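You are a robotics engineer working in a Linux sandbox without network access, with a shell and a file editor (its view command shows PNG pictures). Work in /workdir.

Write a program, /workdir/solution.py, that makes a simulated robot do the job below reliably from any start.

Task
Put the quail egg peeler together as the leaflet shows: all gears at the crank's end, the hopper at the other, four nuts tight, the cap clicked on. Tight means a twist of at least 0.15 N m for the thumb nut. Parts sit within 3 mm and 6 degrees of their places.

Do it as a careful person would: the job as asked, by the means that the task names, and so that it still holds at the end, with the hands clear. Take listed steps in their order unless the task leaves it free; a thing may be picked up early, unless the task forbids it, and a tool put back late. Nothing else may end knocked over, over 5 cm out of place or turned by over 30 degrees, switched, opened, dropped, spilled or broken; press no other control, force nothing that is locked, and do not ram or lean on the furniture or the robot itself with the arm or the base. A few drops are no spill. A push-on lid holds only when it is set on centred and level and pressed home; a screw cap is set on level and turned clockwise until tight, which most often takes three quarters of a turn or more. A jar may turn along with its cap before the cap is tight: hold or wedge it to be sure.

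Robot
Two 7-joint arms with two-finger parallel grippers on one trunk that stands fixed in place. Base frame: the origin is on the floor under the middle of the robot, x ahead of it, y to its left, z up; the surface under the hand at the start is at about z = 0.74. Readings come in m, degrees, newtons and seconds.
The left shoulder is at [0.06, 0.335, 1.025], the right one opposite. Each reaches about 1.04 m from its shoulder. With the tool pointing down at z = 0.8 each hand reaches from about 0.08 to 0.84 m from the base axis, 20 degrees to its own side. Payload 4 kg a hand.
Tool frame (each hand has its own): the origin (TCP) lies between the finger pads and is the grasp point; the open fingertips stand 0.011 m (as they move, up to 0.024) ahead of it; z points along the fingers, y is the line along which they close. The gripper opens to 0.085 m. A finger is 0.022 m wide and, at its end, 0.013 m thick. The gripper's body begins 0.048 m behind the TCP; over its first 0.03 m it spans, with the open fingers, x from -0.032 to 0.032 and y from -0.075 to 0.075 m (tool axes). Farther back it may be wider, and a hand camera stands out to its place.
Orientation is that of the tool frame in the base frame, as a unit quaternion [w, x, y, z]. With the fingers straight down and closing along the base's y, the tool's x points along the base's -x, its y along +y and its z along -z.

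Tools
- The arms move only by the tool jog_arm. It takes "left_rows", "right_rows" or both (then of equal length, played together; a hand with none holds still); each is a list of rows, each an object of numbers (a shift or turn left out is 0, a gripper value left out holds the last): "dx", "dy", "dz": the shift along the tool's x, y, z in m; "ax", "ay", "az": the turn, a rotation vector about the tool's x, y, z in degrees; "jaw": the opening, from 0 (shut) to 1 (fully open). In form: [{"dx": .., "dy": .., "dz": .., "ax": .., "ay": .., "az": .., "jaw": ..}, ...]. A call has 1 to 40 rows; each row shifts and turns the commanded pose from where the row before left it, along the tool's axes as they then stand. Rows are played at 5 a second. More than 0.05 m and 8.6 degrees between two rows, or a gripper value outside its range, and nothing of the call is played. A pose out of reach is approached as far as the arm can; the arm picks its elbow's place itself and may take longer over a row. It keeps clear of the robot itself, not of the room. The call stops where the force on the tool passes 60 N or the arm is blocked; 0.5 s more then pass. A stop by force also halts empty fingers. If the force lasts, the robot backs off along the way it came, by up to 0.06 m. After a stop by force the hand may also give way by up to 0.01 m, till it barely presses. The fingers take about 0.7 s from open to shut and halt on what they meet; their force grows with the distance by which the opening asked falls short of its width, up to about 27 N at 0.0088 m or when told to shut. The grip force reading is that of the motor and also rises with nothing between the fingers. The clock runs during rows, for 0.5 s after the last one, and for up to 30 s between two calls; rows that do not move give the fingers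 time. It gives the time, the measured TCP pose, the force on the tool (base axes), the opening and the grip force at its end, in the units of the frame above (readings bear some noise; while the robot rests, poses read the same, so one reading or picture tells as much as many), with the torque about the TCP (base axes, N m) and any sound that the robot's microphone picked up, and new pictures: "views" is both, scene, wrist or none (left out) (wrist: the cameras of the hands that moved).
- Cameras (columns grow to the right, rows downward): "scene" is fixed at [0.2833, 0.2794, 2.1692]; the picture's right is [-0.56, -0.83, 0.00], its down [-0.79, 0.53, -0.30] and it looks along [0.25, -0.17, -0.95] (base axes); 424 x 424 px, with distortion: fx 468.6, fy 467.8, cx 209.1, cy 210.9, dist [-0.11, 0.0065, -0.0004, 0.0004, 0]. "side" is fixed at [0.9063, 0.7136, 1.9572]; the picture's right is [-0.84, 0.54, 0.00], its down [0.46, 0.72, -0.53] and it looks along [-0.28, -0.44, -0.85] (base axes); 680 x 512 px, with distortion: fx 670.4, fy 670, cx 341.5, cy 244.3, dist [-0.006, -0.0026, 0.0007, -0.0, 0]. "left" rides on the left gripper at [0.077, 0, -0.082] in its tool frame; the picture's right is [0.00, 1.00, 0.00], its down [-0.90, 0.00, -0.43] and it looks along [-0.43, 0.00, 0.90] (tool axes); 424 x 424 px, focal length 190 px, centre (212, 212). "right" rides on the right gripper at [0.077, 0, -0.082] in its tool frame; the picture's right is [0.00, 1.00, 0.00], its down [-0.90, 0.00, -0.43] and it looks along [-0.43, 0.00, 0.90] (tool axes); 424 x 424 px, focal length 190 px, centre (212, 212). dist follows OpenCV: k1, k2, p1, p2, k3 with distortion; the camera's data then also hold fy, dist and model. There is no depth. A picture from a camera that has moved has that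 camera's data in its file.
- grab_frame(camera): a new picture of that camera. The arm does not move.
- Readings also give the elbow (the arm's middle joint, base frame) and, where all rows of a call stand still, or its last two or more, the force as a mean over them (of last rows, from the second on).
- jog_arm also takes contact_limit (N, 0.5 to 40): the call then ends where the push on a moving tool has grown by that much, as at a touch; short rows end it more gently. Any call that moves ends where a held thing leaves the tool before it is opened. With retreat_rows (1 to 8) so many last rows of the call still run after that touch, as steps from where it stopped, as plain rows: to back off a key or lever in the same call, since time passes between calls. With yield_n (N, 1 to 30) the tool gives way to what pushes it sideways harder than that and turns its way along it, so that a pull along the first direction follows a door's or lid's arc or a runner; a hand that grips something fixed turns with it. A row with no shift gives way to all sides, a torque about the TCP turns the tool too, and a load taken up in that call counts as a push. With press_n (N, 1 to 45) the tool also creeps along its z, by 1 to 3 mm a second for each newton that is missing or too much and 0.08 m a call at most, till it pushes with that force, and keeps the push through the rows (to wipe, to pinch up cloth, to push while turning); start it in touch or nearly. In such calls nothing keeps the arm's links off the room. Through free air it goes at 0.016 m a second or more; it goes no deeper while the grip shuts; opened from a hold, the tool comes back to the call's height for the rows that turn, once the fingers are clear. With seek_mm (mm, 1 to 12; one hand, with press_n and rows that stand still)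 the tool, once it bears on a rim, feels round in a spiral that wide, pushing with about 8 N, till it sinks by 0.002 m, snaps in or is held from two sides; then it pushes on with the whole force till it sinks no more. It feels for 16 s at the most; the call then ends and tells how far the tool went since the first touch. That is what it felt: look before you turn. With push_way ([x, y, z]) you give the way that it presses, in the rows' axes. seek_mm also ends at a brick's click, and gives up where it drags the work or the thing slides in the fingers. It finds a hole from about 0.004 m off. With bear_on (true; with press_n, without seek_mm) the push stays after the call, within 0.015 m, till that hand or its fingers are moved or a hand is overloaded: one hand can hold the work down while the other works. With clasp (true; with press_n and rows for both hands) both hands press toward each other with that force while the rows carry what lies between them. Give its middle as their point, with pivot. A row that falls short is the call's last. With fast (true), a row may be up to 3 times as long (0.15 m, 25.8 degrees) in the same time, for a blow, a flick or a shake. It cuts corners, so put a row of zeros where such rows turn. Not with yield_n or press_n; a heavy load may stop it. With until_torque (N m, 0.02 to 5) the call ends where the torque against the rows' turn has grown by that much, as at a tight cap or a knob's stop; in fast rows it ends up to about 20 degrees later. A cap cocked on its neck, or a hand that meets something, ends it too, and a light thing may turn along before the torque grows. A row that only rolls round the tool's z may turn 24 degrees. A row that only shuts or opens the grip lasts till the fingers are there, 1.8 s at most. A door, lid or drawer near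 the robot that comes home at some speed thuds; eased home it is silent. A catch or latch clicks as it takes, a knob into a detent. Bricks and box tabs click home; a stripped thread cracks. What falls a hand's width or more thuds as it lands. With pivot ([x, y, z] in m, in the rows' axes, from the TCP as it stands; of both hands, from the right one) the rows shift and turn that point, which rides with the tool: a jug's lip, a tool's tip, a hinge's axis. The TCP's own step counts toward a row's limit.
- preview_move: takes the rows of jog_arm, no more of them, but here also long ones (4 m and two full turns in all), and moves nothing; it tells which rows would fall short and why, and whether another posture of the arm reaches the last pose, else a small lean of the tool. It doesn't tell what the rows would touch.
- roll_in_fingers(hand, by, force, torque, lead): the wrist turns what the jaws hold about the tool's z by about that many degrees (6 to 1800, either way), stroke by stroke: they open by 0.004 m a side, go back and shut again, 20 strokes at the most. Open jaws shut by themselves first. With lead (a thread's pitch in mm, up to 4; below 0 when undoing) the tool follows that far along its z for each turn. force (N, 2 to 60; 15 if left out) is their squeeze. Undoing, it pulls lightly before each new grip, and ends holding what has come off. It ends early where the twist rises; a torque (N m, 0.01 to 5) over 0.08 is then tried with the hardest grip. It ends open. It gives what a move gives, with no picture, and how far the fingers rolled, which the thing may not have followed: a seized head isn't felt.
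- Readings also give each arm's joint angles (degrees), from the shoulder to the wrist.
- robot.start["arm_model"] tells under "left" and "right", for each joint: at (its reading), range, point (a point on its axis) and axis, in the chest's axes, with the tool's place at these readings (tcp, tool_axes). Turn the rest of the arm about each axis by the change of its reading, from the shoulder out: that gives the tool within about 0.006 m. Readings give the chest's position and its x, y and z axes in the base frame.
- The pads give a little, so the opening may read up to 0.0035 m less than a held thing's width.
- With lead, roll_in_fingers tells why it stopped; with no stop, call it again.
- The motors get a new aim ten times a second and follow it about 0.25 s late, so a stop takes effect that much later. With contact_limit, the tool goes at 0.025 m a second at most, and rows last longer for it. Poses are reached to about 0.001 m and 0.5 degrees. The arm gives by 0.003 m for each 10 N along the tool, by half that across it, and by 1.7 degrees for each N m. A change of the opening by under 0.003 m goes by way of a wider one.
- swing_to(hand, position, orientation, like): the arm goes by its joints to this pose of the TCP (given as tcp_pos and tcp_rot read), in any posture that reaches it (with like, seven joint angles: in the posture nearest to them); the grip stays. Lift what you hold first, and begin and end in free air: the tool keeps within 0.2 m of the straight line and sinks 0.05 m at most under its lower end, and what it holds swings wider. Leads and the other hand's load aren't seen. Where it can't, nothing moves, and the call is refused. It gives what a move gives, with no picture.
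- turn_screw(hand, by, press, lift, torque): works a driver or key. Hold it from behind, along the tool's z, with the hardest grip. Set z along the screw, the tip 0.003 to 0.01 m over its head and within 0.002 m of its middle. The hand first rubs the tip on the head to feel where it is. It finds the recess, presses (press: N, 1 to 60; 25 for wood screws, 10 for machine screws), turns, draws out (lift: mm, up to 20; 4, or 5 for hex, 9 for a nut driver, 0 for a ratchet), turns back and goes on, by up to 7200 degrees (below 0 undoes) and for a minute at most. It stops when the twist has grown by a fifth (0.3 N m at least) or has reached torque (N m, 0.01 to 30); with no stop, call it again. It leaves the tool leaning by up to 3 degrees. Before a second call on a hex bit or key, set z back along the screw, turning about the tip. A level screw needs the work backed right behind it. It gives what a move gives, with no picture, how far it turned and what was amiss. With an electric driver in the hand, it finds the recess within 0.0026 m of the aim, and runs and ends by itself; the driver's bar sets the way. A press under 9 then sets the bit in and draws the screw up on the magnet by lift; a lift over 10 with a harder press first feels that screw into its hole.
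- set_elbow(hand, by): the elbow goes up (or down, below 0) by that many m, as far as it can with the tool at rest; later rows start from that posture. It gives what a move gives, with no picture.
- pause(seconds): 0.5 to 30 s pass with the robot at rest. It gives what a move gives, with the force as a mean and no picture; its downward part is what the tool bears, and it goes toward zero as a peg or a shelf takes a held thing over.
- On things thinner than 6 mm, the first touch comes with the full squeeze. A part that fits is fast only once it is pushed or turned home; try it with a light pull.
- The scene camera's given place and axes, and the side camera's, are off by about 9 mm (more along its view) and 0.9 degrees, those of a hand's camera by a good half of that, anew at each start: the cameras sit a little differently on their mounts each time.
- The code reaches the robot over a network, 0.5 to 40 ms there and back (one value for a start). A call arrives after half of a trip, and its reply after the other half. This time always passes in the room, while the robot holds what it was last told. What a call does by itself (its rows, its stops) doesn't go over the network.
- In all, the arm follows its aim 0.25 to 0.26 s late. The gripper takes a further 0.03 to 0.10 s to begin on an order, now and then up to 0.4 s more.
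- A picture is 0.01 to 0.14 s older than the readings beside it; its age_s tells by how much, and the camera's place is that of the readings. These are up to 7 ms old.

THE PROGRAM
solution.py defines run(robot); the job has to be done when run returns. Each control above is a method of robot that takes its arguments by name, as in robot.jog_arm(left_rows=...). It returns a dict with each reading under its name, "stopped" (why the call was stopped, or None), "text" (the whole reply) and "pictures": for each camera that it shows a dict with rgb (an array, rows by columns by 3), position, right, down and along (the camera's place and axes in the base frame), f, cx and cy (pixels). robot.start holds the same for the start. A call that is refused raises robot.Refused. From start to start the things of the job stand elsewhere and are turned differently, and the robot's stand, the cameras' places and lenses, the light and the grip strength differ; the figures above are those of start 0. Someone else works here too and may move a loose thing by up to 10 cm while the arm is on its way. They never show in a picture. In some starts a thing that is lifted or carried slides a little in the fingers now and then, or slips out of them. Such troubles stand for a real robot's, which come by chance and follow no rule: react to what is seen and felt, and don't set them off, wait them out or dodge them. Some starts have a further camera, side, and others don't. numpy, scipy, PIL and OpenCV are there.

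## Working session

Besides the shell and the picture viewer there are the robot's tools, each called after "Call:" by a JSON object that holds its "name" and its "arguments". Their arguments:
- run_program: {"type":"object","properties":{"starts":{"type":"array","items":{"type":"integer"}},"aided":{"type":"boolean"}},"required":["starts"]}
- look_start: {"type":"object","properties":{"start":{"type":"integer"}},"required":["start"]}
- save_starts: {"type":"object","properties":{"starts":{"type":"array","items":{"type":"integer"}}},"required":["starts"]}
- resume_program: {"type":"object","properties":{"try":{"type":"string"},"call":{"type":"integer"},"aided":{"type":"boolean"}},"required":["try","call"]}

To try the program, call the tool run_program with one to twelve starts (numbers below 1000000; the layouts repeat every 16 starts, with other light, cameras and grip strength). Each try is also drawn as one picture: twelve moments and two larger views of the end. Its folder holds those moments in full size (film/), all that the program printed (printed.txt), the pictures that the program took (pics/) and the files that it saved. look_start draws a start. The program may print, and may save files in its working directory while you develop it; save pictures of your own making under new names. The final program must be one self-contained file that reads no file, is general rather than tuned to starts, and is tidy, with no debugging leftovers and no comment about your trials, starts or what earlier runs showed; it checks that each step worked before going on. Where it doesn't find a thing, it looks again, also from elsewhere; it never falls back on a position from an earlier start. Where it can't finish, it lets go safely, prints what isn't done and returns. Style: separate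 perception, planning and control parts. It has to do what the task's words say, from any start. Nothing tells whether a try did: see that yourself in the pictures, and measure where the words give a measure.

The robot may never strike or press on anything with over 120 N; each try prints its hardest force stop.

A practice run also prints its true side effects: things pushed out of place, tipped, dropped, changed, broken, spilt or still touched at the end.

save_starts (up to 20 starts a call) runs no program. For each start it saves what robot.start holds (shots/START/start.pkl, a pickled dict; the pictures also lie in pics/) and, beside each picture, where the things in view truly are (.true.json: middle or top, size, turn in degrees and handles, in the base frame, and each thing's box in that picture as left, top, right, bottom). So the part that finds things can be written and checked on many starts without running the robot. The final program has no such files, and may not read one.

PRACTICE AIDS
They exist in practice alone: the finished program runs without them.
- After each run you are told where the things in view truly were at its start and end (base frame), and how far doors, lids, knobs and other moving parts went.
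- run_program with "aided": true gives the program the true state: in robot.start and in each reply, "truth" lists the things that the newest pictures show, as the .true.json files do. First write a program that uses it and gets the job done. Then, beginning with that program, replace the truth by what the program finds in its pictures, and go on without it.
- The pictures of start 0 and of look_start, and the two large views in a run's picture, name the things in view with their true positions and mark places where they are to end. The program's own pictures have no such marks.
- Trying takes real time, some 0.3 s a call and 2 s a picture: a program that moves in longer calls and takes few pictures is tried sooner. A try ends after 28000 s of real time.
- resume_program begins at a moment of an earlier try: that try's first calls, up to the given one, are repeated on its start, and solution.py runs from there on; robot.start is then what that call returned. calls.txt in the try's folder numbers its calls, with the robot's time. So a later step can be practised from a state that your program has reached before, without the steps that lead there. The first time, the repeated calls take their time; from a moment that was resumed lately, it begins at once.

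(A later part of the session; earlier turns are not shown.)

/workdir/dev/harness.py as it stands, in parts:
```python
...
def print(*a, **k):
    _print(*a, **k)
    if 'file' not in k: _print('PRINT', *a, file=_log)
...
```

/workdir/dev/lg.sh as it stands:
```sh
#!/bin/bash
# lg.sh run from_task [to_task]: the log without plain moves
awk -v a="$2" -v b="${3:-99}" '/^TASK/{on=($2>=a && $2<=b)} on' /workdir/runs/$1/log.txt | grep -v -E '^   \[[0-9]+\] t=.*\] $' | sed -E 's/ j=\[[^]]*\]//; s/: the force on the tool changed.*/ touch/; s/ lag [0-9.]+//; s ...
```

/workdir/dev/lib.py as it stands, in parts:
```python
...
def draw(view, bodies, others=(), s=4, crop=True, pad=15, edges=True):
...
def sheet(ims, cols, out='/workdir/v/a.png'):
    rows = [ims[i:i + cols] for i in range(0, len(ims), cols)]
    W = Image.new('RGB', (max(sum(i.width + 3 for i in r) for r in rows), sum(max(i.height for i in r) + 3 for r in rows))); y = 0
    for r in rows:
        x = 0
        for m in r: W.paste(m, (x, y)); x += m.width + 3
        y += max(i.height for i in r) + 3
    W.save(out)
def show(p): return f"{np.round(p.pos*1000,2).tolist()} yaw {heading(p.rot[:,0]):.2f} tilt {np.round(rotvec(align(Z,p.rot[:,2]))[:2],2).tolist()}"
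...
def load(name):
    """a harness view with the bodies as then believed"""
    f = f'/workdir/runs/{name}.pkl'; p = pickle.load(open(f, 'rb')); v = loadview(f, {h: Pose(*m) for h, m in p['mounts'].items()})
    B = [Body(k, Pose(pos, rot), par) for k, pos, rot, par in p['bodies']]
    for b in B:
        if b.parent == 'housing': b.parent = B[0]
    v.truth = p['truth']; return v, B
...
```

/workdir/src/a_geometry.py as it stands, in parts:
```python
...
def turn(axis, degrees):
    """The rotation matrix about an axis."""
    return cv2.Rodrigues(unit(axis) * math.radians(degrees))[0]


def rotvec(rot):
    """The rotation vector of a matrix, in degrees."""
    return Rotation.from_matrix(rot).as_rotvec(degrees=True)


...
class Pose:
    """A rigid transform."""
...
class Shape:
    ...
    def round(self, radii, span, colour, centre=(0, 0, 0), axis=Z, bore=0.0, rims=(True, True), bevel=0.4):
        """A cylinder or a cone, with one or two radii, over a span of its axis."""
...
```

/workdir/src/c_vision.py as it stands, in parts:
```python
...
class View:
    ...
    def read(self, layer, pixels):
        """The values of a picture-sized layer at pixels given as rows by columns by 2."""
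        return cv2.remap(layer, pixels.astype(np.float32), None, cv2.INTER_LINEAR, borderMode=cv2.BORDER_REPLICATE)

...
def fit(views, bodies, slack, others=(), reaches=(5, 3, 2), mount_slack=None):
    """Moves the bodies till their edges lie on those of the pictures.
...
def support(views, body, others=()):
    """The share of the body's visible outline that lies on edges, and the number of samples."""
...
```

Call:
{"name": "run_program", "arguments": {"starts": [33,34,35,36,37,39,42,43], "aided": true}}

```text
start 33: the program ran to its end; ended at 414 s after 145 calls; force stops 0; side effects: none; picture: runs/019_start33/film.png
truly, at the start (base frame, m): peeler housing middle [0.611, -0.006, 0.806], turned 88.0 degrees; shell basket middle [0.531, 0.296, 0.765], turned -76.0 degrees; bearing plate middle [0.717, -0.22, 0.781], turned -88.0 degrees; clamp bar middle [0.482, -0.288, 0.76], turned -88.0 degrees; bearing plate middle [0.72, -0.344, 0.781], turned -88.0 degrees; clamp bar middle [0.526, -0.287, 0.76], turned -88.0 degrees; rubber roller middle [0.571, -0.289, 0.766], turned -88.0 degrees; rubber roller middle [0.617, -0.288, 0.766], turned -88.0 degrees; feed worm middle [0.663, -0.286, 0.766], turned -88.0 degrees; peeler hood middle [0.675, 0.323, 0.782], turned -93.0 degrees; egg hopper middle [0.684, 0.191, 0.771], turned -93.0 degrees; crown gear middle [0.573, 0.166, 0.772], turned -2.0 degrees; crank middle [0.41, 0.366, 0.767], turned -14.0 degrees; thumb nut middle [0.434, -0.219, 0.755], turned 137.0 degrees; thumb nut middle [0.433, -0.26, 0.755], turned -88.0 degrees; thumb nut middle [0.41, -0.31, 0.755], turned 65.0 degrees
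truly, at the end (base frame, m): peeler housing middle [0.611, -0.006, 0.806], turned 88.0 degrees; shell basket middle [0.531, 0.296, 0.765], turned -76.0 degrees; bearing plate middle [0.717, -0.22, 0.781], turned -88.0 degrees; clamp bar middle [0.482, -0.288, 0.76], turned -88.0 degrees; bearing plate middle [0.72, -0.344, 0.781], turned -88.0 degrees; clamp bar middle [0.526, -0.287, 0.76], turned -88.0 degrees; rubber roller middle [0.571, -0.289, 0.766], turned -88.0 degrees; rubber roller middle [0.617, -0.288, 0.766], turned -88.0 degrees; feed worm middle [0.663, -0.286, 0.766], turned -88.0 degrees; peeler hood middle [0.675, 0.323, 0.782], turned -93.0 degrees; egg hopper middle [0.684, 0.191, 0.771], turned -93.0 degrees; crown gear middle [0.573, 0.166, 0.772], turned -2.0 degrees; crank middle [0.41, 0.366, 0.767], turned -14.0 degrees; thumb nut middle [0.434, -0.219, 0.755], turned 137.0 degrees; thumb nut middle [0.433, -0.26, 0.755], turned -88.0 degrees; thumb nut middle [0.41, -0.31, 0.755], turned 65.0 degrees
While finding the parts: the pictures of the housing do not agree.
While finding the parts: the pictures of the housing do not agree.
While finding the parts: the pictures of the housing do not agree.
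While finding the parts: the pictures of the housing do not agree.
While finding the parts: the pictures of the housing do not agree.
While finding the parts: the pictures of the housing do not agree.
While finding the parts: the pictures of the housing do not agree.
While finding the parts: the pictures of the housing do not agree.
Not done: finding the parts, bringing the housing within reach, fitting the basket, fitting the plate, fitting the roller, fitting the worm, fitting the bar, fitting the nut, running a nut down, tightening a nut, fitting the hood, fitting the hopper, fitting the gear, fitting the crank, fitting the cap, checking the peeler

start 34: the program ran to its end; ended at 1074 s after 573 calls; force stops 0; side effects: none; picture: runs/019_start34/film.png
truly, at the start (base frame, m): peeler housing middle [0.634, 0.149, 0.806], turned 27.0 degrees; shell basket middle [0.583, 0.476, 0.765], turned -90.0 degrees; bearing plate middle [0.773, -0.077, 0.781], turned -91.0 degrees; clamp bar middle [0.535, -0.137, 0.76], turned -91.0 degrees; bearing plate middle [0.771, -0.201, 0.781], turned -91.0 degrees; clamp bar middle [0.579, -0.137, 0.76], turned -91.0 degrees; rubber roller middle [0.624, -0.141, 0.766], turned -91.0 degrees; rubber roller middle [0.67, -0.141, 0.766], turned -91.0 degrees; feed worm middle [0.716, -0.142, 0.766], turned -91.0 degrees; peeler hood middle [0.725, 0.476, 0.782], turned -90.0 degrees; egg hopper middle [0.74, 0.345, 0.771], turned -90.0 degrees; crown gear middle [0.643, 0.331, 0.772], turned 101.0 degrees; crank middle [0.477, 0.496, 0.767], turned -84.0 degrees; thumb nut middle [0.446, -0.005, 0.747], turned -128.0 degrees; thumb nut middle [0.487, -0.107, 0.755], turned -91.0 degrees; thumb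 nut middle [0.482, -0.155, 0.755], turned -101.0 degrees
truly, at the end (base frame, m): peeler housing middle [0.583, 0.124, 0.806], turned 27.0 degrees; shell basket middle [0.57, 0.117, 0.767], turned -153.0 degrees; bearing plate middle [0.646, 0.157, 0.783], turned -63.0 degrees; clamp bar middle [0.494, 0.079, 0.82], turned -63.0 degrees; bearing plate middle [0.494, 0.078, 0.783], turned -63.0 degrees; clamp bar middle [0.646, 0.156, 0.82], turned -63.0 degrees; rubber roller middle [0.587, 0.095, 0.798], turned 28.0 degrees; rubber roller middle [0.562, 0.144, 0.798], turned 28.0 degrees; feed worm middle [0.573, 0.118, 0.806], turned 28.0 degrees; peeler hood middle [0.57, 0.118, 0.822], turned 27.0 degrees; egg hopper middle [0.534, 0.1, 0.863], turned -122.0 degrees; crown gear middle [0.68, 0.174, 0.824], turned 79.0 degrees; crank middle [0.703, 0.186, 0.867], turned 27.0 degrees; thumb nut middle [0.463, 0.139, 0.837], turned -122.0 degrees; thumb nut middle [0.525, 0.018, 0.837], turned -83.0 degrees; thumb nut middle [0.677, 0.096, 0.837], turned -78.0 degrees
While fitting the nut: the nut is not where it was.
While fitting the nut: the nut is not where it was.
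While fitting the gear: the fingers did not close on the gear as planned.
While fitting the gear: the gear is not where it was.
While fitting the cap: the cap does not sit in its place.
While fitting the cap: the cap does not sit in its place.
While fitting the cap: the cap is not where it was.
While fitting the cap: the fingers met something before they were round the cap.
While fitting the cap: the cap does not sit in its place.
While fitting the cap: the cap does not sit in its place.
While fitting the cap: the cap does not sit in its place.
While fitting the cap: the cap does not sit in its place.
Not done: fitting the cap, checking the peeler

start 35: the program ran to its end; ended at 1292 s after 539 calls; force stops 0; side effects: ep cap is still touched; picture: runs/019_start35/film.png
truly, at the start (base frame, m): peeler housing middle [0.597, 0.089, 0.806], turned -90.0 degrees; shell basket middle [0.525, 0.422, 0.765], turned -88.0 degrees; bearing plate middle [0.72, -0.131, 0.781], turned -90.0 degrees; clamp bar middle [0.483, -0.193, 0.76], turned -90.0 degrees; bearing plate middle [0.72, -0.255, 0.781], turned -90.0 degrees; clamp bar middle [0.527, -0.193, 0.76], turned -90.0 degrees; rubber roller middle [0.573, -0.196, 0.766], turned -90.0 degrees; rubber roller middle [0.619, -0.196, 0.766], turned -90.0 degrees; feed worm middle [0.665, -0.196, 0.766], turned -90.0 degrees; peeler hood middle [0.663, 0.443, 0.782], turned 85.0 degrees; egg hopper middle [0.686, 0.296, 0.771], turned -88.0 degrees; crown gear middle [0.608, 0.266, 0.772], turned -24.0 degrees; crank middle [0.421, 0.37, 0.767], turned -37.0 degrees; thumb nut middle [0.423, -0.019, 0.747], turned -145.0 degrees; thumb nut middle [0.387, -0.149, 0.747], turned 35.0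 degrees; thumb nut middle [0.413, -0.202, 0.755], turned 6.0 degrees
truly, at the end (base frame, m): peeler housing middle [0.537, 0.07, 0.806], turned -89.0 degrees; shell basket middle [0.538, 0.086, 0.767], turned -89.0 degrees; bearing plate middle [0.539, 0.001, 0.783], turned 1.0 degrees; clamp bar middle [0.539, -0.001, 0.82], turned 1.0 degrees; bearing plate middle [0.536, 0.171, 0.783], turned 1.0 degrees; clamp bar middle [0.536, 0.171, 0.82], turned 1.0 degrees; rubber roller middle [0.51, 0.081, 0.798], turned -89.0 degrees; rubber roller middle [0.565, 0.083, 0.798], turned -89.0 degrees; feed worm middle [0.537, 0.08, 0.806], turned -89.0 degrees; peeler hood middle [0.538, 0.085, 0.822], turned -89.0 degrees; egg hopper middle [0.538, 0.126, 0.863], turned -102.0 degrees; crown gear middle [0.539, -0.039, 0.824], turned -53.0 degrees; crank middle [0.54, -0.065, 0.866], turned -88.0 degrees; thumb nut middle [0.604, 0.171, 0.837], turned -120.0 degrees; thumb nut middle [0.47, -0.001, 0.837], turned 48.0 degrees; thumb nut middle [0.468, 0.169, 0.837], turned 45.0 degrees
While finding the parts: the pictures of the housing do not agree.
While fitting the hood: the hood does not go into its place.
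While fitting the hood: the hood does not sit in its place.
While fitting the hood: the hood does not sit in its place.
While fitting the hood: the hood does not sit in its place.
While fitting the cap: the cap does not sit in its place.
While fitting the cap: the cap is not where it was.
While fitting the cap: there is no place to put the cap down.
While fitting the cap: there is no place to put the cap down.
While fitting the cap: there is no place to put the cap down.
While fitting the cap: there is no place to put the cap down.
While fitting the cap: there is no place to put the cap down.
While fitting the cap: there is no place to put the cap down.
Not done: fitting the cap, checking the peeler
While clearing the hands: there is no place to put the cap down.

start 36: the program ran to its end; ended at 352 s after 163 calls; force stops 0; side effects: ep bar is still touched; picture: runs/019_start36/film.png
truly, at the start (base frame, m): peeler housing middle [0.68, 0.041, 0.806], turned -76.0 degrees; shell basket middle [0.598, 0.378, 0.765], turned -92.0 degrees; bearing plate middle [0.77, -0.181, 0.781], turned -90.0 degrees; clamp bar middle [0.533, -0.243, 0.76], turned -90.0 degrees; bearing plate middle [0.77, -0.305, 0.781], turned -90.0 degrees; clamp bar middle [0.577, -0.243, 0.76], turned -90.0 degrees; rubber roller middle [0.623, -0.246, 0.766], turned -90.0 degrees; rubber roller middle [0.669, -0.246, 0.766], turned -90.0 degrees; feed worm middle [0.715, -0.246, 0.766], turned -90.0 degrees; peeler hood middle [0.74, 0.374, 0.782], turned -92.0 degrees; egg hopper middle [0.751, 0.243, 0.771], turned -92.0 degrees; crown gear middle [0.651, 0.246, 0.772], turned -92.0 degrees; crank middle [0.487, 0.34, 0.767], turned -64.0 degrees;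 thumb nut middle [0.455, -0.049, 0.747], turned -19.0 degrees; thumb nut middle [0.462, -0.207, 0.755], turned -33.0 degrees; thumb nut middle [0.444, -0.291, 0.747], turned -55.0 degrees
truly, at the end (base frame, m): peeler housing middle [0.588, 0.025, 0.806], turned -76.0 degrees; shell basket middle [0.585, 0.04, 0.767], turned -76.0 degrees; bearing plate middle [0.605, -0.043, 0.783], turned -166.0 degrees; clamp bar middle [0.337, -0.558, 1.011], turned -95.0 degrees; bearing plate middle [0.564, 0.122, 0.783], turned 14.0 degrees; clamp bar middle [0.577, -0.243, 0.76], turned -90.0 degrees; rubber roller middle [0.611, 0.043, 0.798], turned -76.0 degrees; rubber roller middle [0.559, 0.028, 0.798], turned -76.0 degrees; feed worm middle [0.585, 0.035, 0.806], turned -76.0 degrees; peeler hood middle [0.74, 0.374, 0.782], turned -92.0 degrees; egg hopper middle [0.751, 0.243, 0.771], turned -92.0 degrees; crown gear middle [0.651, 0.246, 0.772], turned -92.0 degrees; crank middle [0.487, 0.34, 0.767], turned -64.0 degrees; thumb nut middle [0.455, -0.049, 0.747], turned -19.0 degrees; thumb nut middle [0.462, -0.207, 0.755], turned -33.0 degrees; thumb nut middle [0.444, -0.291, 0.747], turned -55.0 degrees
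While fitting the bar: there is no place to put the bar down.
While fitting the bar: there is no place to put the bar down.
While fitting the bar: there is no place to put the bar down.
While fitting the bar: there is no place to put the bar down.
While fitting the bar: there is no place to put the bar down.
While fitting the bar: there is no place to put the bar down.
While fitting the bar: there is no place to put the bar down.
While fitting the bar: there is no place to put the bar down.
Not done: fitting the bar, fitting the nut, running a nut down, tightening a nut, fitting the hood, fitting the hopper, fitting the gear, fitting the crank, fitting the cap, checking the peeler
While clearing the hands: there is no place to put the bar down.

start 37: the program ran to its end; ended at 653 s after 357 calls; force stops 0; side effects: none; picture: runs/019_start37/film.png
truly, at the start (base frame, m): peeler housing middle [0.661, 0.099, 0.806], turned -81.0 degrees; shell basket middle [0.572, 0.429, 0.765], turned -91.0 degrees; bearing plate middle [0.768, -0.151, 0.781], turned -91.0 degrees; clamp bar middle [0.529, -0.207, 0.76], turned -91.0 degrees; bearing plate middle [0.765, -0.275, 0.781], turned -91.0 degrees; clamp bar middle [0.573, -0.208, 0.76], turned -91.0 degrees; rubber roller middle [0.619, -0.212, 0.766], turned -91.0 degrees; rubber roller middle [0.665, -0.213, 0.766], turned -91.0 degrees; feed worm middle [0.711, -0.215, 0.766], turned -91.0 degrees; peeler hood middle [0.714, 0.426, 0.782], turned -91.0 degrees; egg hopper middle [0.727, 0.295, 0.771], turned -91.0 degrees; crown gear middle [0.642, 0.286, 0.772], turned -11.0 degrees; crank middle [0.473, 0.395, 0.767], turned 34.0 degrees; thumb nut middle [0.469, 0.04, 0.747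], turned -113.0 degrees; thumb nut middle [0.481, -0.152, 0.755], turned 168.0 degrees; thumb nut middle [0.487, -0.195, 0.755], turned -145.0 degrees
truly, at the end (base frame, m): peeler housing middle [0.564, 0.068, 0.806], turned -81.0 degrees; shell basket middle [0.562, 0.083, 0.767], turned -81.0 degrees; bearing plate middle [0.549, 0.166, 0.783], turned -171.0 degrees; clamp bar middle [0.574, -0.002, 0.82], turned 9.0 degrees; bearing plate middle [0.575, -0.001, 0.783], turned -171.0 degrees; clamp bar middle [0.548, 0.167, 0.82], turned 9.0 degrees; rubber roller middle [0.59, 0.082, 0.798], turned -81.0 degrees; rubber roller middle [0.536, 0.073, 0.798], turned -81.0 degrees; feed worm middle [0.563, 0.079, 0.806], turned -81.0 degrees; peeler hood middle [0.562, 0.082, 0.822], turned -81.0 degrees; egg hopper middle [0.556, 0.12, 0.863], turned -111.0 degrees; crown gear middle [0.581, -0.04, 0.824], turned -46.0 degrees; crank middle [0.584, -0.065, 0.867], turned -82.0 degrees; thumb nut middle [0.481, 0.156, 0.837], turned -104.0 degrees; thumb nut middle [0.616, 0.177, 0.837], turned -153.0 degrees; thumb nut middle [0.508, -0.012, 0.837], turned -120.0 degrees
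The nut is not seen in its place.
The nut is not seen in its place.
The nut is not seen in its place.
The nut is not seen in its place.
The peeler is put together.

start 39: the program ran to its end; ended at 512 s after 219 calls; force stops 0; side effects: none; picture: runs/019_start39/film.png
truly, at the start (base frame, m): peeler housing middle [0.679, -0.06, 0.806], turned -83.0 degrees; shell basket middle [0.571, 0.264, 0.765], turned -89.0 degrees; bearing plate middle [0.77, -0.281, 0.781], turned -90.0 degrees; clamp bar middle [0.533, -0.343, 0.76], turned -90.0 degrees; bearing plate middle [0.77, -0.405, 0.781], turned -90.0 degrees; clamp bar middle [0.577, -0.343, 0.76], turned -90.0 degrees; rubber roller middle [0.623, -0.346, 0.766], turned -90.0 degrees; rubber roller middle [0.669, -0.346, 0.766], turned -90.0 degrees; feed worm middle [0.715, -0.346, 0.766], turned -90.0 degrees; peeler hood middle [0.713, 0.266, 0.782], turned -89.0 degrees; egg hopper middle [0.73, 0.136, 0.771], turned -89.0 degrees; crown gear middle [0.596, 0.135, 0.772], turned -168.0 degrees; crank middle [0.48, 0.24, 0.767], turned 65.0 degrees; thumb nut middle [0.549, -0.208, 0.749], turned 109.0 degrees; thumb nut middle [0.437, -0.236, 0.747], turned 89.0 degrees; thumb nut middle [0.435, -0.362, 0.747], turned 43.0 degrees
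truly, at the end (base frame, m): peeler housing middle [0.618, -0.052, 0.806], turned -83.0 degrees; shell basket middle [0.616, -0.036, 0.767], turned -82.0 degrees; bearing plate middle [0.606, 0.048, 0.783], turned 7.0 degrees; clamp bar middle [0.628, -0.121, 0.82], turned 7.0 degrees; bearing plate middle [0.627, -0.121, 0.783], turned -173.0 degrees; clamp bar middle [0.575, -0.343, 0.76], turned -90.0 degrees; rubber roller middle [0.59, -0.044, 0.798], turned -83.0 degrees; rubber roller middle [0.643, -0.036, 0.798], turned -83.0 degrees; feed worm middle [0.618, -0.042, 0.806], turned -83.0 degrees; peeler hood middle [0.713, 0.266, 0.782], turned -89.0 degrees; egg hopper middle [0.73, 0.136, 0.771], turned -89.0 degrees; crown gear middle [0.596, 0.135, 0.772], turned -168.0 degrees; crank middle [0.48, 0.24, 0.767], turned 65.0 degrees; thumb nut middle [0.549, -0.209, 0.749], turned 108.0 degrees; thumb nut middle [0.437, -0.236, 0.747], turned 89.0 degrees; thumb nut middle [0.435, -0.362, 0.747], turned 43.0 degrees
While fitting the bar: there is no way to take the bar to its place.
While fitting the bar: there is no way to take the bar to its place.
While fitting the bar: there is no way to take the bar to its place.
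While fitting the bar: there is no way to take the bar to its place.
While fitting the bar: the bar is not where it was.
While fitting the bar: there is no way to take the bar to its place.
While fitting the bar: there is no way to take the bar to its place.
While fitting the bar: there is no way to take the bar to its place.
Not done: fitting the bar, fitting the nut, running a nut down, tightening a nut, fitting the hood, fitting the hopper, fitting the gear, fitting the crank, fitting the cap, checking the peeler

start 42: the program ran to its end; ended at 211 s after 64 calls; force stops 0; side effects: none; picture: runs/019_start42/film.png
truly, at the start (base frame, m): peeler housing middle [0.453, 0.038, 0.806], turned -98.0 degrees; shell basket middle [0.483, 0.376, 0.765], turned -90.0 degrees; bearing plate middle [0.67, -0.181, 0.781], turned -90.0 degrees; clamp bar middle [0.433, -0.243, 0.76], turned -90.0 degrees; bearing plate middle [0.67, -0.305, 0.781], turned -90.0 degrees; clamp bar middle [0.477, -0.243, 0.76], turned -90.0 degrees; rubber roller middle [0.522, -0.246, 0.766], turned -90.0 degrees; rubber roller middle [0.568, -0.246, 0.766], turned -90.0 degrees; feed worm middle [0.614, -0.246, 0.766], turned -90.0 degrees; peeler hood middle [0.625, 0.376, 0.782], turned -90.0 degrees; egg hopper middle [0.64, 0.245, 0.771], turned -90.0 degrees; crown gear middle [0.504, 0.243, 0.772], turned -107.0 degrees; crank middle [0.387, 0.378, 0.767], turned -90.0 degrees; thumb nut middle [0.351, -0.141, 0.75], turned 149.0 degrees; thumb nut middle [0.35, -0.211, 0.749], turned 121.0 degrees; thumb nut middle [0.353, -0.266, 0.751], turned 29.0 degrees
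truly, at the end (base frame, m): peeler housing middle [0.453, 0.038, 0.806], turned -98.0 degrees; shell basket middle [0.483, 0.376, 0.765], turned -90.0 degrees; bearing plate middle [0.67, -0.181, 0.781], turned -90.0 degrees; clamp bar middle [0.433, -0.243, 0.76], turned -90.0 degrees; bearing plate middle [0.67, -0.305, 0.781], turned -90.0 degrees; clamp bar middle [0.477, -0.243, 0.76], turned -90.0 degrees; rubber roller middle [0.522, -0.246, 0.766], turned -90.0 degrees; rubber roller middle [0.568, -0.246, 0.766], turned -90.0 degrees; feed worm middle [0.614, -0.246, 0.766], turned -90.0 degrees; peeler hood middle [0.625, 0.376, 0.782], turned -90.0 degrees; egg hopper middle [0.64, 0.245, 0.771], turned -90.0 degrees; crown gear middle [0.504, 0.243, 0.772], turned -107.0 degrees; crank middle [0.387, 0.378, 0.767], turned -90.0 degrees; thumb nut middle [0.351, -0.141, 0.75], turned 149.0 degrees; thumb nut middle [0.35, -0.211, 0.749], turned 121.0 degrees; thumb nut middle [0.353, -0.266, 0.751], turned 29.0 degrees
While fitting the basket: there is no way to take the basket to its place.
While fitting the basket: there is no way to take the basket to its place.
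While fitting the basket: there is no way to take the basket to its place.
While fitting the basket: there is no way to take the basket to its place.
While fitting the basket: there is no way to take the basket to its place.
While fitting the basket: there is no way to take the basket to its place.
While fitting the basket: there is no way to take the basket to its place.
While fitting the basket: there is no way to take the basket to its place.
Not done: fitting the basket, fitting the plate, fitting the roller, fitting the worm, fitting the bar, fitting the nut, running a nut down, tightening a nut, fitting the hood, fitting the hopper, fitting the gear, fitting the crank, fitting the cap, checking the peeler

start 43: the program ran to its end; ended at 772 s after 389 calls; force stops 0; side effects: none; picture: runs/019_start43/film.png
truly, at the start (base frame, m): peeler housing middle [0.587, 0.127, 0.806], turned 158.0 degrees; shell basket middle [0.583, 0.476, 0.765], turned -90.0 degrees; bearing plate middle [0.77, -0.081, 0.781], turned -90.0 degrees; clamp bar middle [0.533, -0.143, 0.76], turned -90.0 degrees; bearing plate middle [0.77, -0.205, 0.781], turned -90.0 degrees; clamp bar middle [0.577, -0.143, 0.76], turned -90.0 degrees; rubber roller middle [0.623, -0.146, 0.766], turned -90.0 degrees; rubber roller middle [0.669, -0.146, 0.766], turned -90.0 degrees; feed worm middle [0.715, -0.146, 0.766], turned -90.0 degrees; peeler hood middle [0.725, 0.476, 0.782], turned -90.0 degrees; egg hopper middle [0.74, 0.345, 0.771], turned -90.0 degrees; crown gear middle [0.615, 0.33, 0.772], turned -162.0 degrees; crank middle [0.456, 0.485, 0.767], turned -179.0 degrees; thumb nut middle [0.451, -0.065, 0.749], turned -29.0 degrees; thumb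 nut middle [0.451, -0.129, 0.75], turned 140.0 degrees; thumb nut middle [0.485, -0.173, 0.755], turned -90.0 degrees
truly, at the end (base frame, m): peeler housing middle [0.546, 0.11, 0.806], turned 158.0 degrees; shell basket middle [0.559, 0.103, 0.767], turned -22.0 degrees; bearing plate middle [0.638, 0.072, 0.783], turned -112.0 degrees; clamp bar middle [0.48, 0.136, 0.82], turned 68.0 degrees; bearing plate middle [0.481, 0.136, 0.783], turned -112.0 degrees; clamp bar middle [0.638, 0.073, 0.82], turned -112.0 degrees; rubber roller middle [0.545, 0.081, 0.798], turned 158.0 degrees; rubber roller middle [0.565, 0.13, 0.798], turned 158.0 degrees; feed worm middle [0.556, 0.105, 0.806], turned 158.0 degrees; peeler hood middle [0.559, 0.104, 0.822], turned 158.0 degrees; egg hopper middle [0.595, 0.09, 0.863], turned -113.0 degrees; crown gear middle [0.445, 0.15, 0.824], turned 175.0 degrees; crank middle [0.421, 0.16, 0.867], turned 157.0 degrees; thumb nut middle [0.613, 0.009, 0.837], turned -59.0 degrees; thumb nut middle [0.664, 0.135, 0.837], turned -118.0 degrees; thumb nut middle [0.455, 0.073, 0.837], turned -66.0 degrees
While fitting the cap: there is no place to put the cap down.
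While fitting the cap: there is no place to put the cap down.
While fitting the cap: there is no place to put the cap down.
While fitting the cap: the cap does not sit in its place.
The nut is not seen in its place.
The nut is not seen in its place.
The nut is not seen in its place.
The nut is not seen in its place.
The peeler is put together.
```

```bash
cd /workdir; dev/lg.sh 019_start33 0 0 | head -40; echo; dev/lg.sh 019_start35 0 0 | head -24
```

```text
TASK 0 finding the parts () after call 0 t=0 wall 16:52:09
   [3] picture v001
   [5] picture v002
   [8] picture v003
   [10] picture v004
  search housing
     0.66 [611.1,-31.6,734.4] yaw 87.9 tilt [0.7,-0.5] true-fit [-0.1,11.4,5.5] yaw 88.0 tilt 0
     0.24 [919.2,322.2,745.5] yaw -20.9 tilt [-2.7,-0.5] true-fit [-321.6,-326.0,-5.8] yaw 88.0 tilt 0
   [12] picture v005
   [14] picture v006
   [16] picture v007
   [18] picture v008
PRINT While finding the parts: the pictures of the housing do not agree.
   [21] picture v009
   [23] picture v010
   [26] picture v011
   [28] picture v012
  search housing
     0.70 [609.1,-19.4,739.8] yaw 88.2 tilt [0,0] true-fit [1.4,-1.6,0.3] yaw 88.0 tilt 0
   [30] picture v013
   [32] picture v014
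   [34] picture v015
   [36] picture v016
PRINT While finding the parts: the pictures of the housing do not agree.
   [39] picture v017
   [41] picture v018
   [44] picture v019
   [46] picture v020
  search housing
     0.66 [609.3,-32.2,739.7] yaw 88.3 tilt [0.7,0.6] true-fit [0.6,12.0,0.1] yaw 88.0 tilt 0
     0.27 [910.7,257.3,733.8] yaw -130.3 tilt [-1.0,-1.2] true-fit [-288.7,-253.1,6.2] yaw 88.0 tilt 0
   [48] picture v021
   [50] picture v022
   [52] picture v023
   [54] picture v024
PRINT While finding the parts: the pictures of the housing do not agree.
   [57] picture v025
   [59] picture v026
   [62] picture v027
   [64] picture v028

TASK 0 finding the parts () after call 0 t=0 wall 16:51:31
   [3] picture v001
   [5] picture v002
   [8] picture v003
   [10] picture v004
  search housing
     0.68 [596.0,97.7,743.6] yaw -89.9 tilt [-0.1,-0.4] true-fit [1.4,6.2,-3.6] yaw -90.0 tilt 0
     0.25 [919.3,364.1,735.0] yaw 20.2 tilt [0,2.2] true-fit [-338.9,-280.2,5.6] yaw -90.0 tilt 0
   [12] picture v005
   [14] picture v006
   [16] picture v007
   [18] picture v008
  calibrate right [597.5,104.0,739.4] yaw -90.4 tilt [-0.1,-0.2] [0.85,0.92,0.89,0.88] mount [1.7 3.6 2.2] [ 0.07 -0.01  0.36]
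   [20] picture v009
   [22] picture v010
   [25] picture v011
   [27] picture v012
   [29] picture v013
   [31] picture v014
PRINT While finding the parts: the pictures of the housing do not agree.
   [34] picture v015
   [36] picture v016
   [39] picture v017
   [41] picture v018
```

```bash
cd /workdir && cat > /tmp/t.py <<'EOF'
exec(open('dev/lib.py').read())
ims=[]
for n in range(1,9):
    v,B=load(f'019_start33/v{n:03d}')
    ims.append(draw(v,B[:1],s=1,crop=False))
sheet(ims,4)
EOF
python /tmp/t.py
```

```text
(no output)
```

View /workdir/v/a.png

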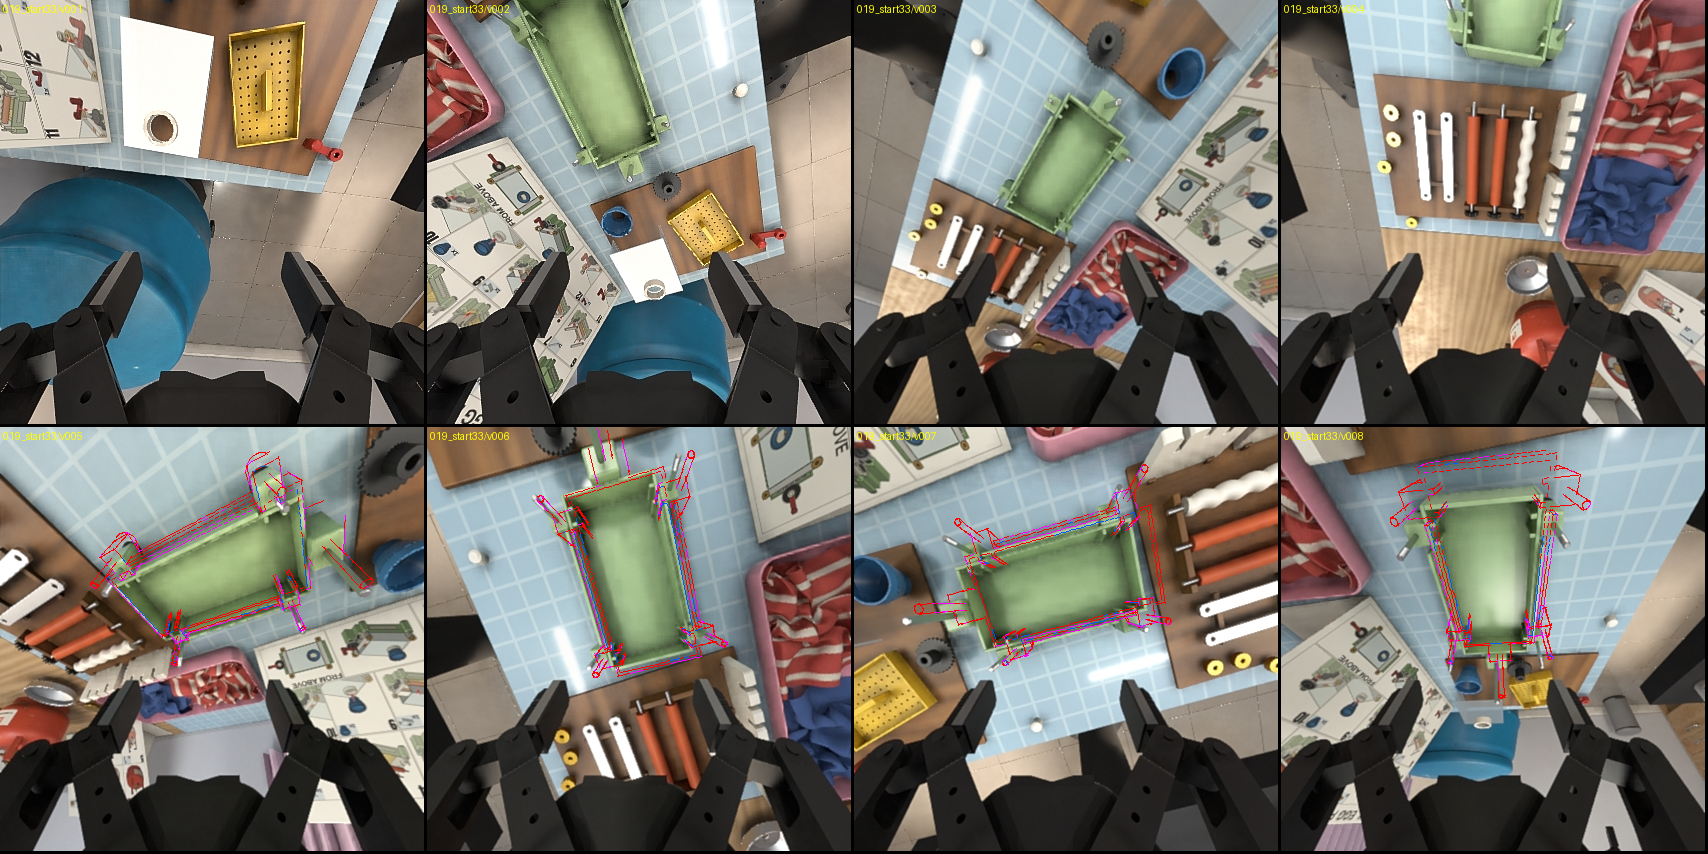

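```bash
cd /workdir && cat > /tmp/t.py <<'EOF'
exec(open('dev/lib.py').read())
for s in (33,34,35,36,37,39,42,43):
    for n in (1,5):
        p=pickle.load(open(f'runs/019_start{s}/v{n:03d}.pkl','rb'))
        print(s,p['hand'],{k:p[k] for k in p if k in('f','cx','cy','fy','dist','model','age_s')}, p['rgb'].shape, end=' | ')
    print()
for first in (5,13,21):
    V=[load(f'019_start33/v{n:03d}')[0] for n in range(first,first+4)]
    B=load(f'019_start33/v{first:03d}')[1]; h=B[0]
    m=V[0].mounts
    for v in V: v.mounts=m
    h.pose=Pose([0.6105,-0.021,0.74],turn(Z,88))
    for it in range(3):
        fit(V,[h],[(5,5,1,.3,.3,2)],reaches=(10,7,5,3,2,2),mount_slack=(5,5,5,.6,.6,.6))
        print(first,show(h.pose),np.round(m['right'].pos*1000,1),np.round(rotvec(m['right'].rot),2),[round(float(support([v],h)[0]),2) for v in V])
sheet([draw(v,[h],s=600) for v in V],2)
EOF
python /tmp/t.py; grep calibrate runs/01[89]_*/log.txt | cut -c1-170
```

```text
33 left {'f': 190.4, 'cx': 212.0, 'cy': 212.0, 'age_s': 0.085} (424, 424, 3) | 33 right {'f': 190.4, 'cx': 212.0, 'cy': 212.0, 'age_s': 0.108} (424, 424, 3) | 
34 left {'f': 190.4, 'cx': 212.0, 'cy': 212.0, 'age_s': 0.048} (424, 424, 3) | 34 right {'f': 190.4, 'cx': 212.0, 'cy': 212.0, 'age_s': 0.054} (424, 424, 3) | 
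35 left {'f': 190.4, 'cx': 212.0, 'cy': 212.0, 'age_s': 0.035} (424, 424, 3) | 35 right {'f': 190.4, 'cx': 212.0, 'cy': 212.0, 'age_s': 0.032} (424, 424, 3) | 
36 left {'f': 190.4, 'cx': 212.0, 'cy': 212.0, 'age_s': 0.032} (424, 424, 3) | 36 right {'f': 190.4, 'cx': 212.0, 'cy': 212.0, 'age_s': 0.029} (424, 424, 3) | 
37 left {'f': 190.4, 'cx': 212.0, 'cy': 212.0, 'age_s': 0.024} (424, 424, 3) | 37 right {'f': 190.4, 'cx': 212.0, 'cy': 212.0, 'age_s': 0.039} (424, 424, 3) | 
39 left {'f': 190.4, 'cx': 212.0, 'cy': 212.0, 'age_s': 0.048} (424, 424, 3) | 39 right {'f': 190.4, 'cx': 212.0, 'cy': 212.0, 'age_s': 0.044} (424, 424, 3) | 
42 left {'f': 190.4, 'cx': 212.0, 'cy': 212.0, 'age_s': 0.115} (424, 424, 3) | 42 right {'f': 190.4, 'cx': 212.0, 'cy': 212.0, 'age_s': 0.134} (424, 424, 3) | 
43 left {'f': 190.4, 'cx': 212.0, 'cy': 212.0, 'age_s': 0.056} (424, 424, 3) | 43 right {'f': 190.4, 'cx': 212.0, 'cy': 212.0, 'age_s': 0.047} (424, 424, 3) | 
5 [611.29, -19.85, 737.6] yaw 88.06 tilt [-0.14, -0.62] [ 3.  -3.4 -5.5] [0.26 0.4  0.33] [0.51, 0.69, 0.65, 0.55]
5 [611.41, -19.87, 739.91] yaw 87.57 tilt [0.19, 0.01] [  5.2  -4.9 -15. ] [-0.08  0.1   0.56] [0.82, 0.89, 0.87, 0.87]
5 [611.37, -19.83, 739.98] yaw 87.38 tilt [0.24, 0.09] [  5.5  -4.9 -15.1] [-0.08 -0.02  0.74] [0.82, 0.89, 0.87, 0.87]
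13 [611.13, -20.53, 735.57] yaw 87.55 tilt [0.07, -0.24] [  4.3  -3.1 -10.1] [0.43 0.37 0.64] [0.69, 0.86, 0.89, 0.6]
13 [611.07, -20.15, 739.34] yaw 87.80 tilt [-0.05, 0.11] [  5.5  -4.5 -14.4] [0.04 0.16 0.3 ] [0.88, 0.87, 0.9, 0.85]
13 [611.01, -20.18, 739.54] yaw 87.90 tilt [-0.07, 0.14] [  5.4  -4.4 -14.5] [0.05 0.2  0.21] [0.88, 0.87, 0.9, 0.85]
21 [611.28, -19.49, 738.09] yaw 88.12 tilt [-0.24, -0.35] [ 0.3 -3.9 -6.9] [0.21 1.08 0.32] [0.54, 0.69, 0.66, 0.6]
21 [611.0, -20.09, 739.5] yaw 88.31 tilt [-0.09, 0.03] [  4.3  -4.5 -14.8] [-0.01  0.51 -0.11] [0.82, 0.9, 0.87, 0.87]
21 [610.96, -20.07, 739.6] yaw 88.24 tilt [-0.06, 0.08] [  4.6  -4.4 -14.8] [ 0.    0.44 -0.07] [0.82, 0.9, 0.86, 0.87]
runs/018_start22/log.txt:  calibrate right [543.7, 164.1, 739.4] yaw 179.8 tilt [0.1, -0.0] [0.8, 0.83, 0.85, 0.83] mount [-1.4  2.7 -3.1] [-0.63  0.11  0.06] 19s
runs/018_start22/log.txt:  calibrate left [543.2, 162.7, 739.7] yaw 179.8 tilt [-0.0, 0.0] [0.8, 0.84, 0.81, 0.79] mount [-6.2  3.  -2.5] [0.61 0.3  0.26] 16s
runs/018_start24/log.txt:  calibrate right [626.0, 133.2, 739.6] yaw 148.1 tilt [0.0, 0.2] [0.71, 0.87, 0.88, 0.88] mount [-1.2  1.8 -4.2] [-0.36  0.63  0.49] 17s
runs/018_start24/log.txt:  calibrate left [627.0, 131.7, 740.1] yaw 148.3 tilt [-0.1, 0.0] [0.89, 0.93, 0.91, 0.89] mount [ 1.9 -1.2 -1.7] [ 0.22 -0.47  0.11] 15s
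runs/018_start29/log.txt:  calibrate right [631.7, 38.1, 739.4] yaw 9.8 tilt [0.0, -0.0] [0.83, 0.84, 0.85, 0.83] mount [4.3 1.4 7.3] [0.01 0.39 0.38] 19s
runs/018_start29/log.txt:  calibrate left [633.0, 38.5, 740.1] yaw 9.9 tilt [0.0, 0.0] [0.87, 0.9, 0.9, 0.88] mount [-5.1  4.2 -9.3] [-0.02  0.09 -0.  ] 16s
runs/018_start32/log.txt:  calibrate right [628.8, 59.7, 739.8] yaw -112.7 tilt [0.2, 0.1] [0.82, 0.9, 0.9, 0.87] mount [-0.6  1.   0.7] [ 0.1   0.23 -0.27] 17s
runs/018_start32/log.txt:  calibrate left [628.2, 58.5, 740.3] yaw -112.0 tilt [-0.1, 0.1] [0.83, 0.8, 0.83, 0.82] mount [-2.4  4.2  4. ] [-0.3   0.61  0.45] 15s
runs/019_start34/log.txt:  calibrate right [620.3, 142.0, 739.8] yaw 27.0 tilt [0.1, 0.0] [0.88, 0.91, 0.9, 0.87] mount [ 2.7  1.9 -8.7] [-0.05  0.37  0.34] 18s
runs/019_start34/log.txt:  calibrate left [621.9, 142.2, 739.0] yaw 27.1 tilt [0.0, -0.0] [0.9, 0.89, 0.9, 0.87] mount [-2.7  7.4  3.7] [-0.03 -0.21  0.4 ] 21s
runs/019_start35/log.txt:  calibrate right [597.5, 104.0, 739.4] yaw -90.4 tilt [-0.1, -0.2] [0.85, 0.92, 0.89, 0.88] mount [1.7 3.6 2.2] [ 0.07 -0.01  0.36] 19s
runs/019_start35/log.txt:  calibrate right [597.6, 103.9, 739.4] yaw -90.1 tilt [-0.2, -0.1] [0.9, 0.9, 0.92, 0.87] mount [1.7 3.7 2.3] [0.07 0.06 0.13] 30s
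runs/019_start35/log.txt:  calibrate left [595.5, 103.2, 741.5] yaw -89.3 tilt [-0.2, 0.4] [0.73, 0.88, 0.91, 0.68] mount [1.1 1.4 4. ] [-0.52  0.3  -0.44] 21s
runs/019_start36/log.txt:  calibrate right [676.7, 56.3, 739.5] yaw -76.4 tilt [0.1, -0.0] [0.84, 0.89, 0.86, 0.9] mount [ 1.7 -3.4  0.3] [-0.23 -0.21 -0.1 ] 19s
runs/019_start36/log.txt:  calibrate left [676.5, 55.2, 740.1] yaw -76.5 tilt [0.0, -0.1] [0.81, 0.88, 0.85, 0.87] mount [ 1.1 -1.3  3.5] [-0.11 -0.29 -0.5 ] 21s
runs/019_start37/log.txt:  calibrate right [659.2, 113.3, 739.3] yaw -80.7 tilt [-0.4, 0.1] [0.88, 0.92, 0.88, 0.89] mount [ -0.8   3.6 -10.4] [ 0.48  0.31 -0.25] 20s
runs/019_start37/log.txt:  calibrate left [657.7, 114.5, 739.8] yaw -81.1 tilt [-0.2, 0.0] [0.87, 0.9, 0.88, 0.89] mount [ -5.5   1.6 -10.1] [ 0.1  -0.31 -0.2 ] 20s
runs/019_start39/log.txt:  calibrate right [676.8, -46.1, 739.9] yaw -82.8 tilt [-0.1, 0.1] [0.85, 0.87, 0.85, 0.85] mount [-1.   1.   8.9] [ 0.75  0.33 -0.36] 23s
runs/019_start39/log.txt:  calibrate left [678.1, -44.8, 740.0] yaw -82.9 tilt [-0.0, 0.1] [0.88, 0.92, 0.89, 0.91] mount [ 0.8 -1.5  7.6] [-0.02 -0.29 -0.33] 21s
runs/019_start42/log.txt:  calibrate right [455.3, 53.1, 739.4] yaw -97.8 tilt [0.2, 0.1] [0.85, 0.9, 0.91, 0.88] mount [-3.2 -1.1 -8.6] [ 0.03 -0.32  0.22] 17s
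runs/019_start42/log.txt:  calibrate left [454.9, 54.7, 740.0] yaw -97.9 tilt [0.1, 0.1] [0.86, 0.93, 0.91, 0.91] mount [ -0.4   0.1 -10. ] [-0.49  0.04 -0.59] 23s
runs/019_start43/log.txt:  calibrate right [600.7, 120.6, 738.9] yaw 158.1 tilt [-0.1, 0.1] [0.75, 0.81, 0.83, 0.78] mount [ 1.2 -1.9  0.7] [-0.16  0.29  0.25] 23s
runs/019_start43/log.txt:  calibrate left [601.7, 121.6, 739.7] yaw 158.2 tilt [-0.1, 0.0] [0.85, 0.87, 0.85, 0.85] mount [ 3.7  0.8 -7.6] [ 1.02 -0.04 -0.06] 22s
```

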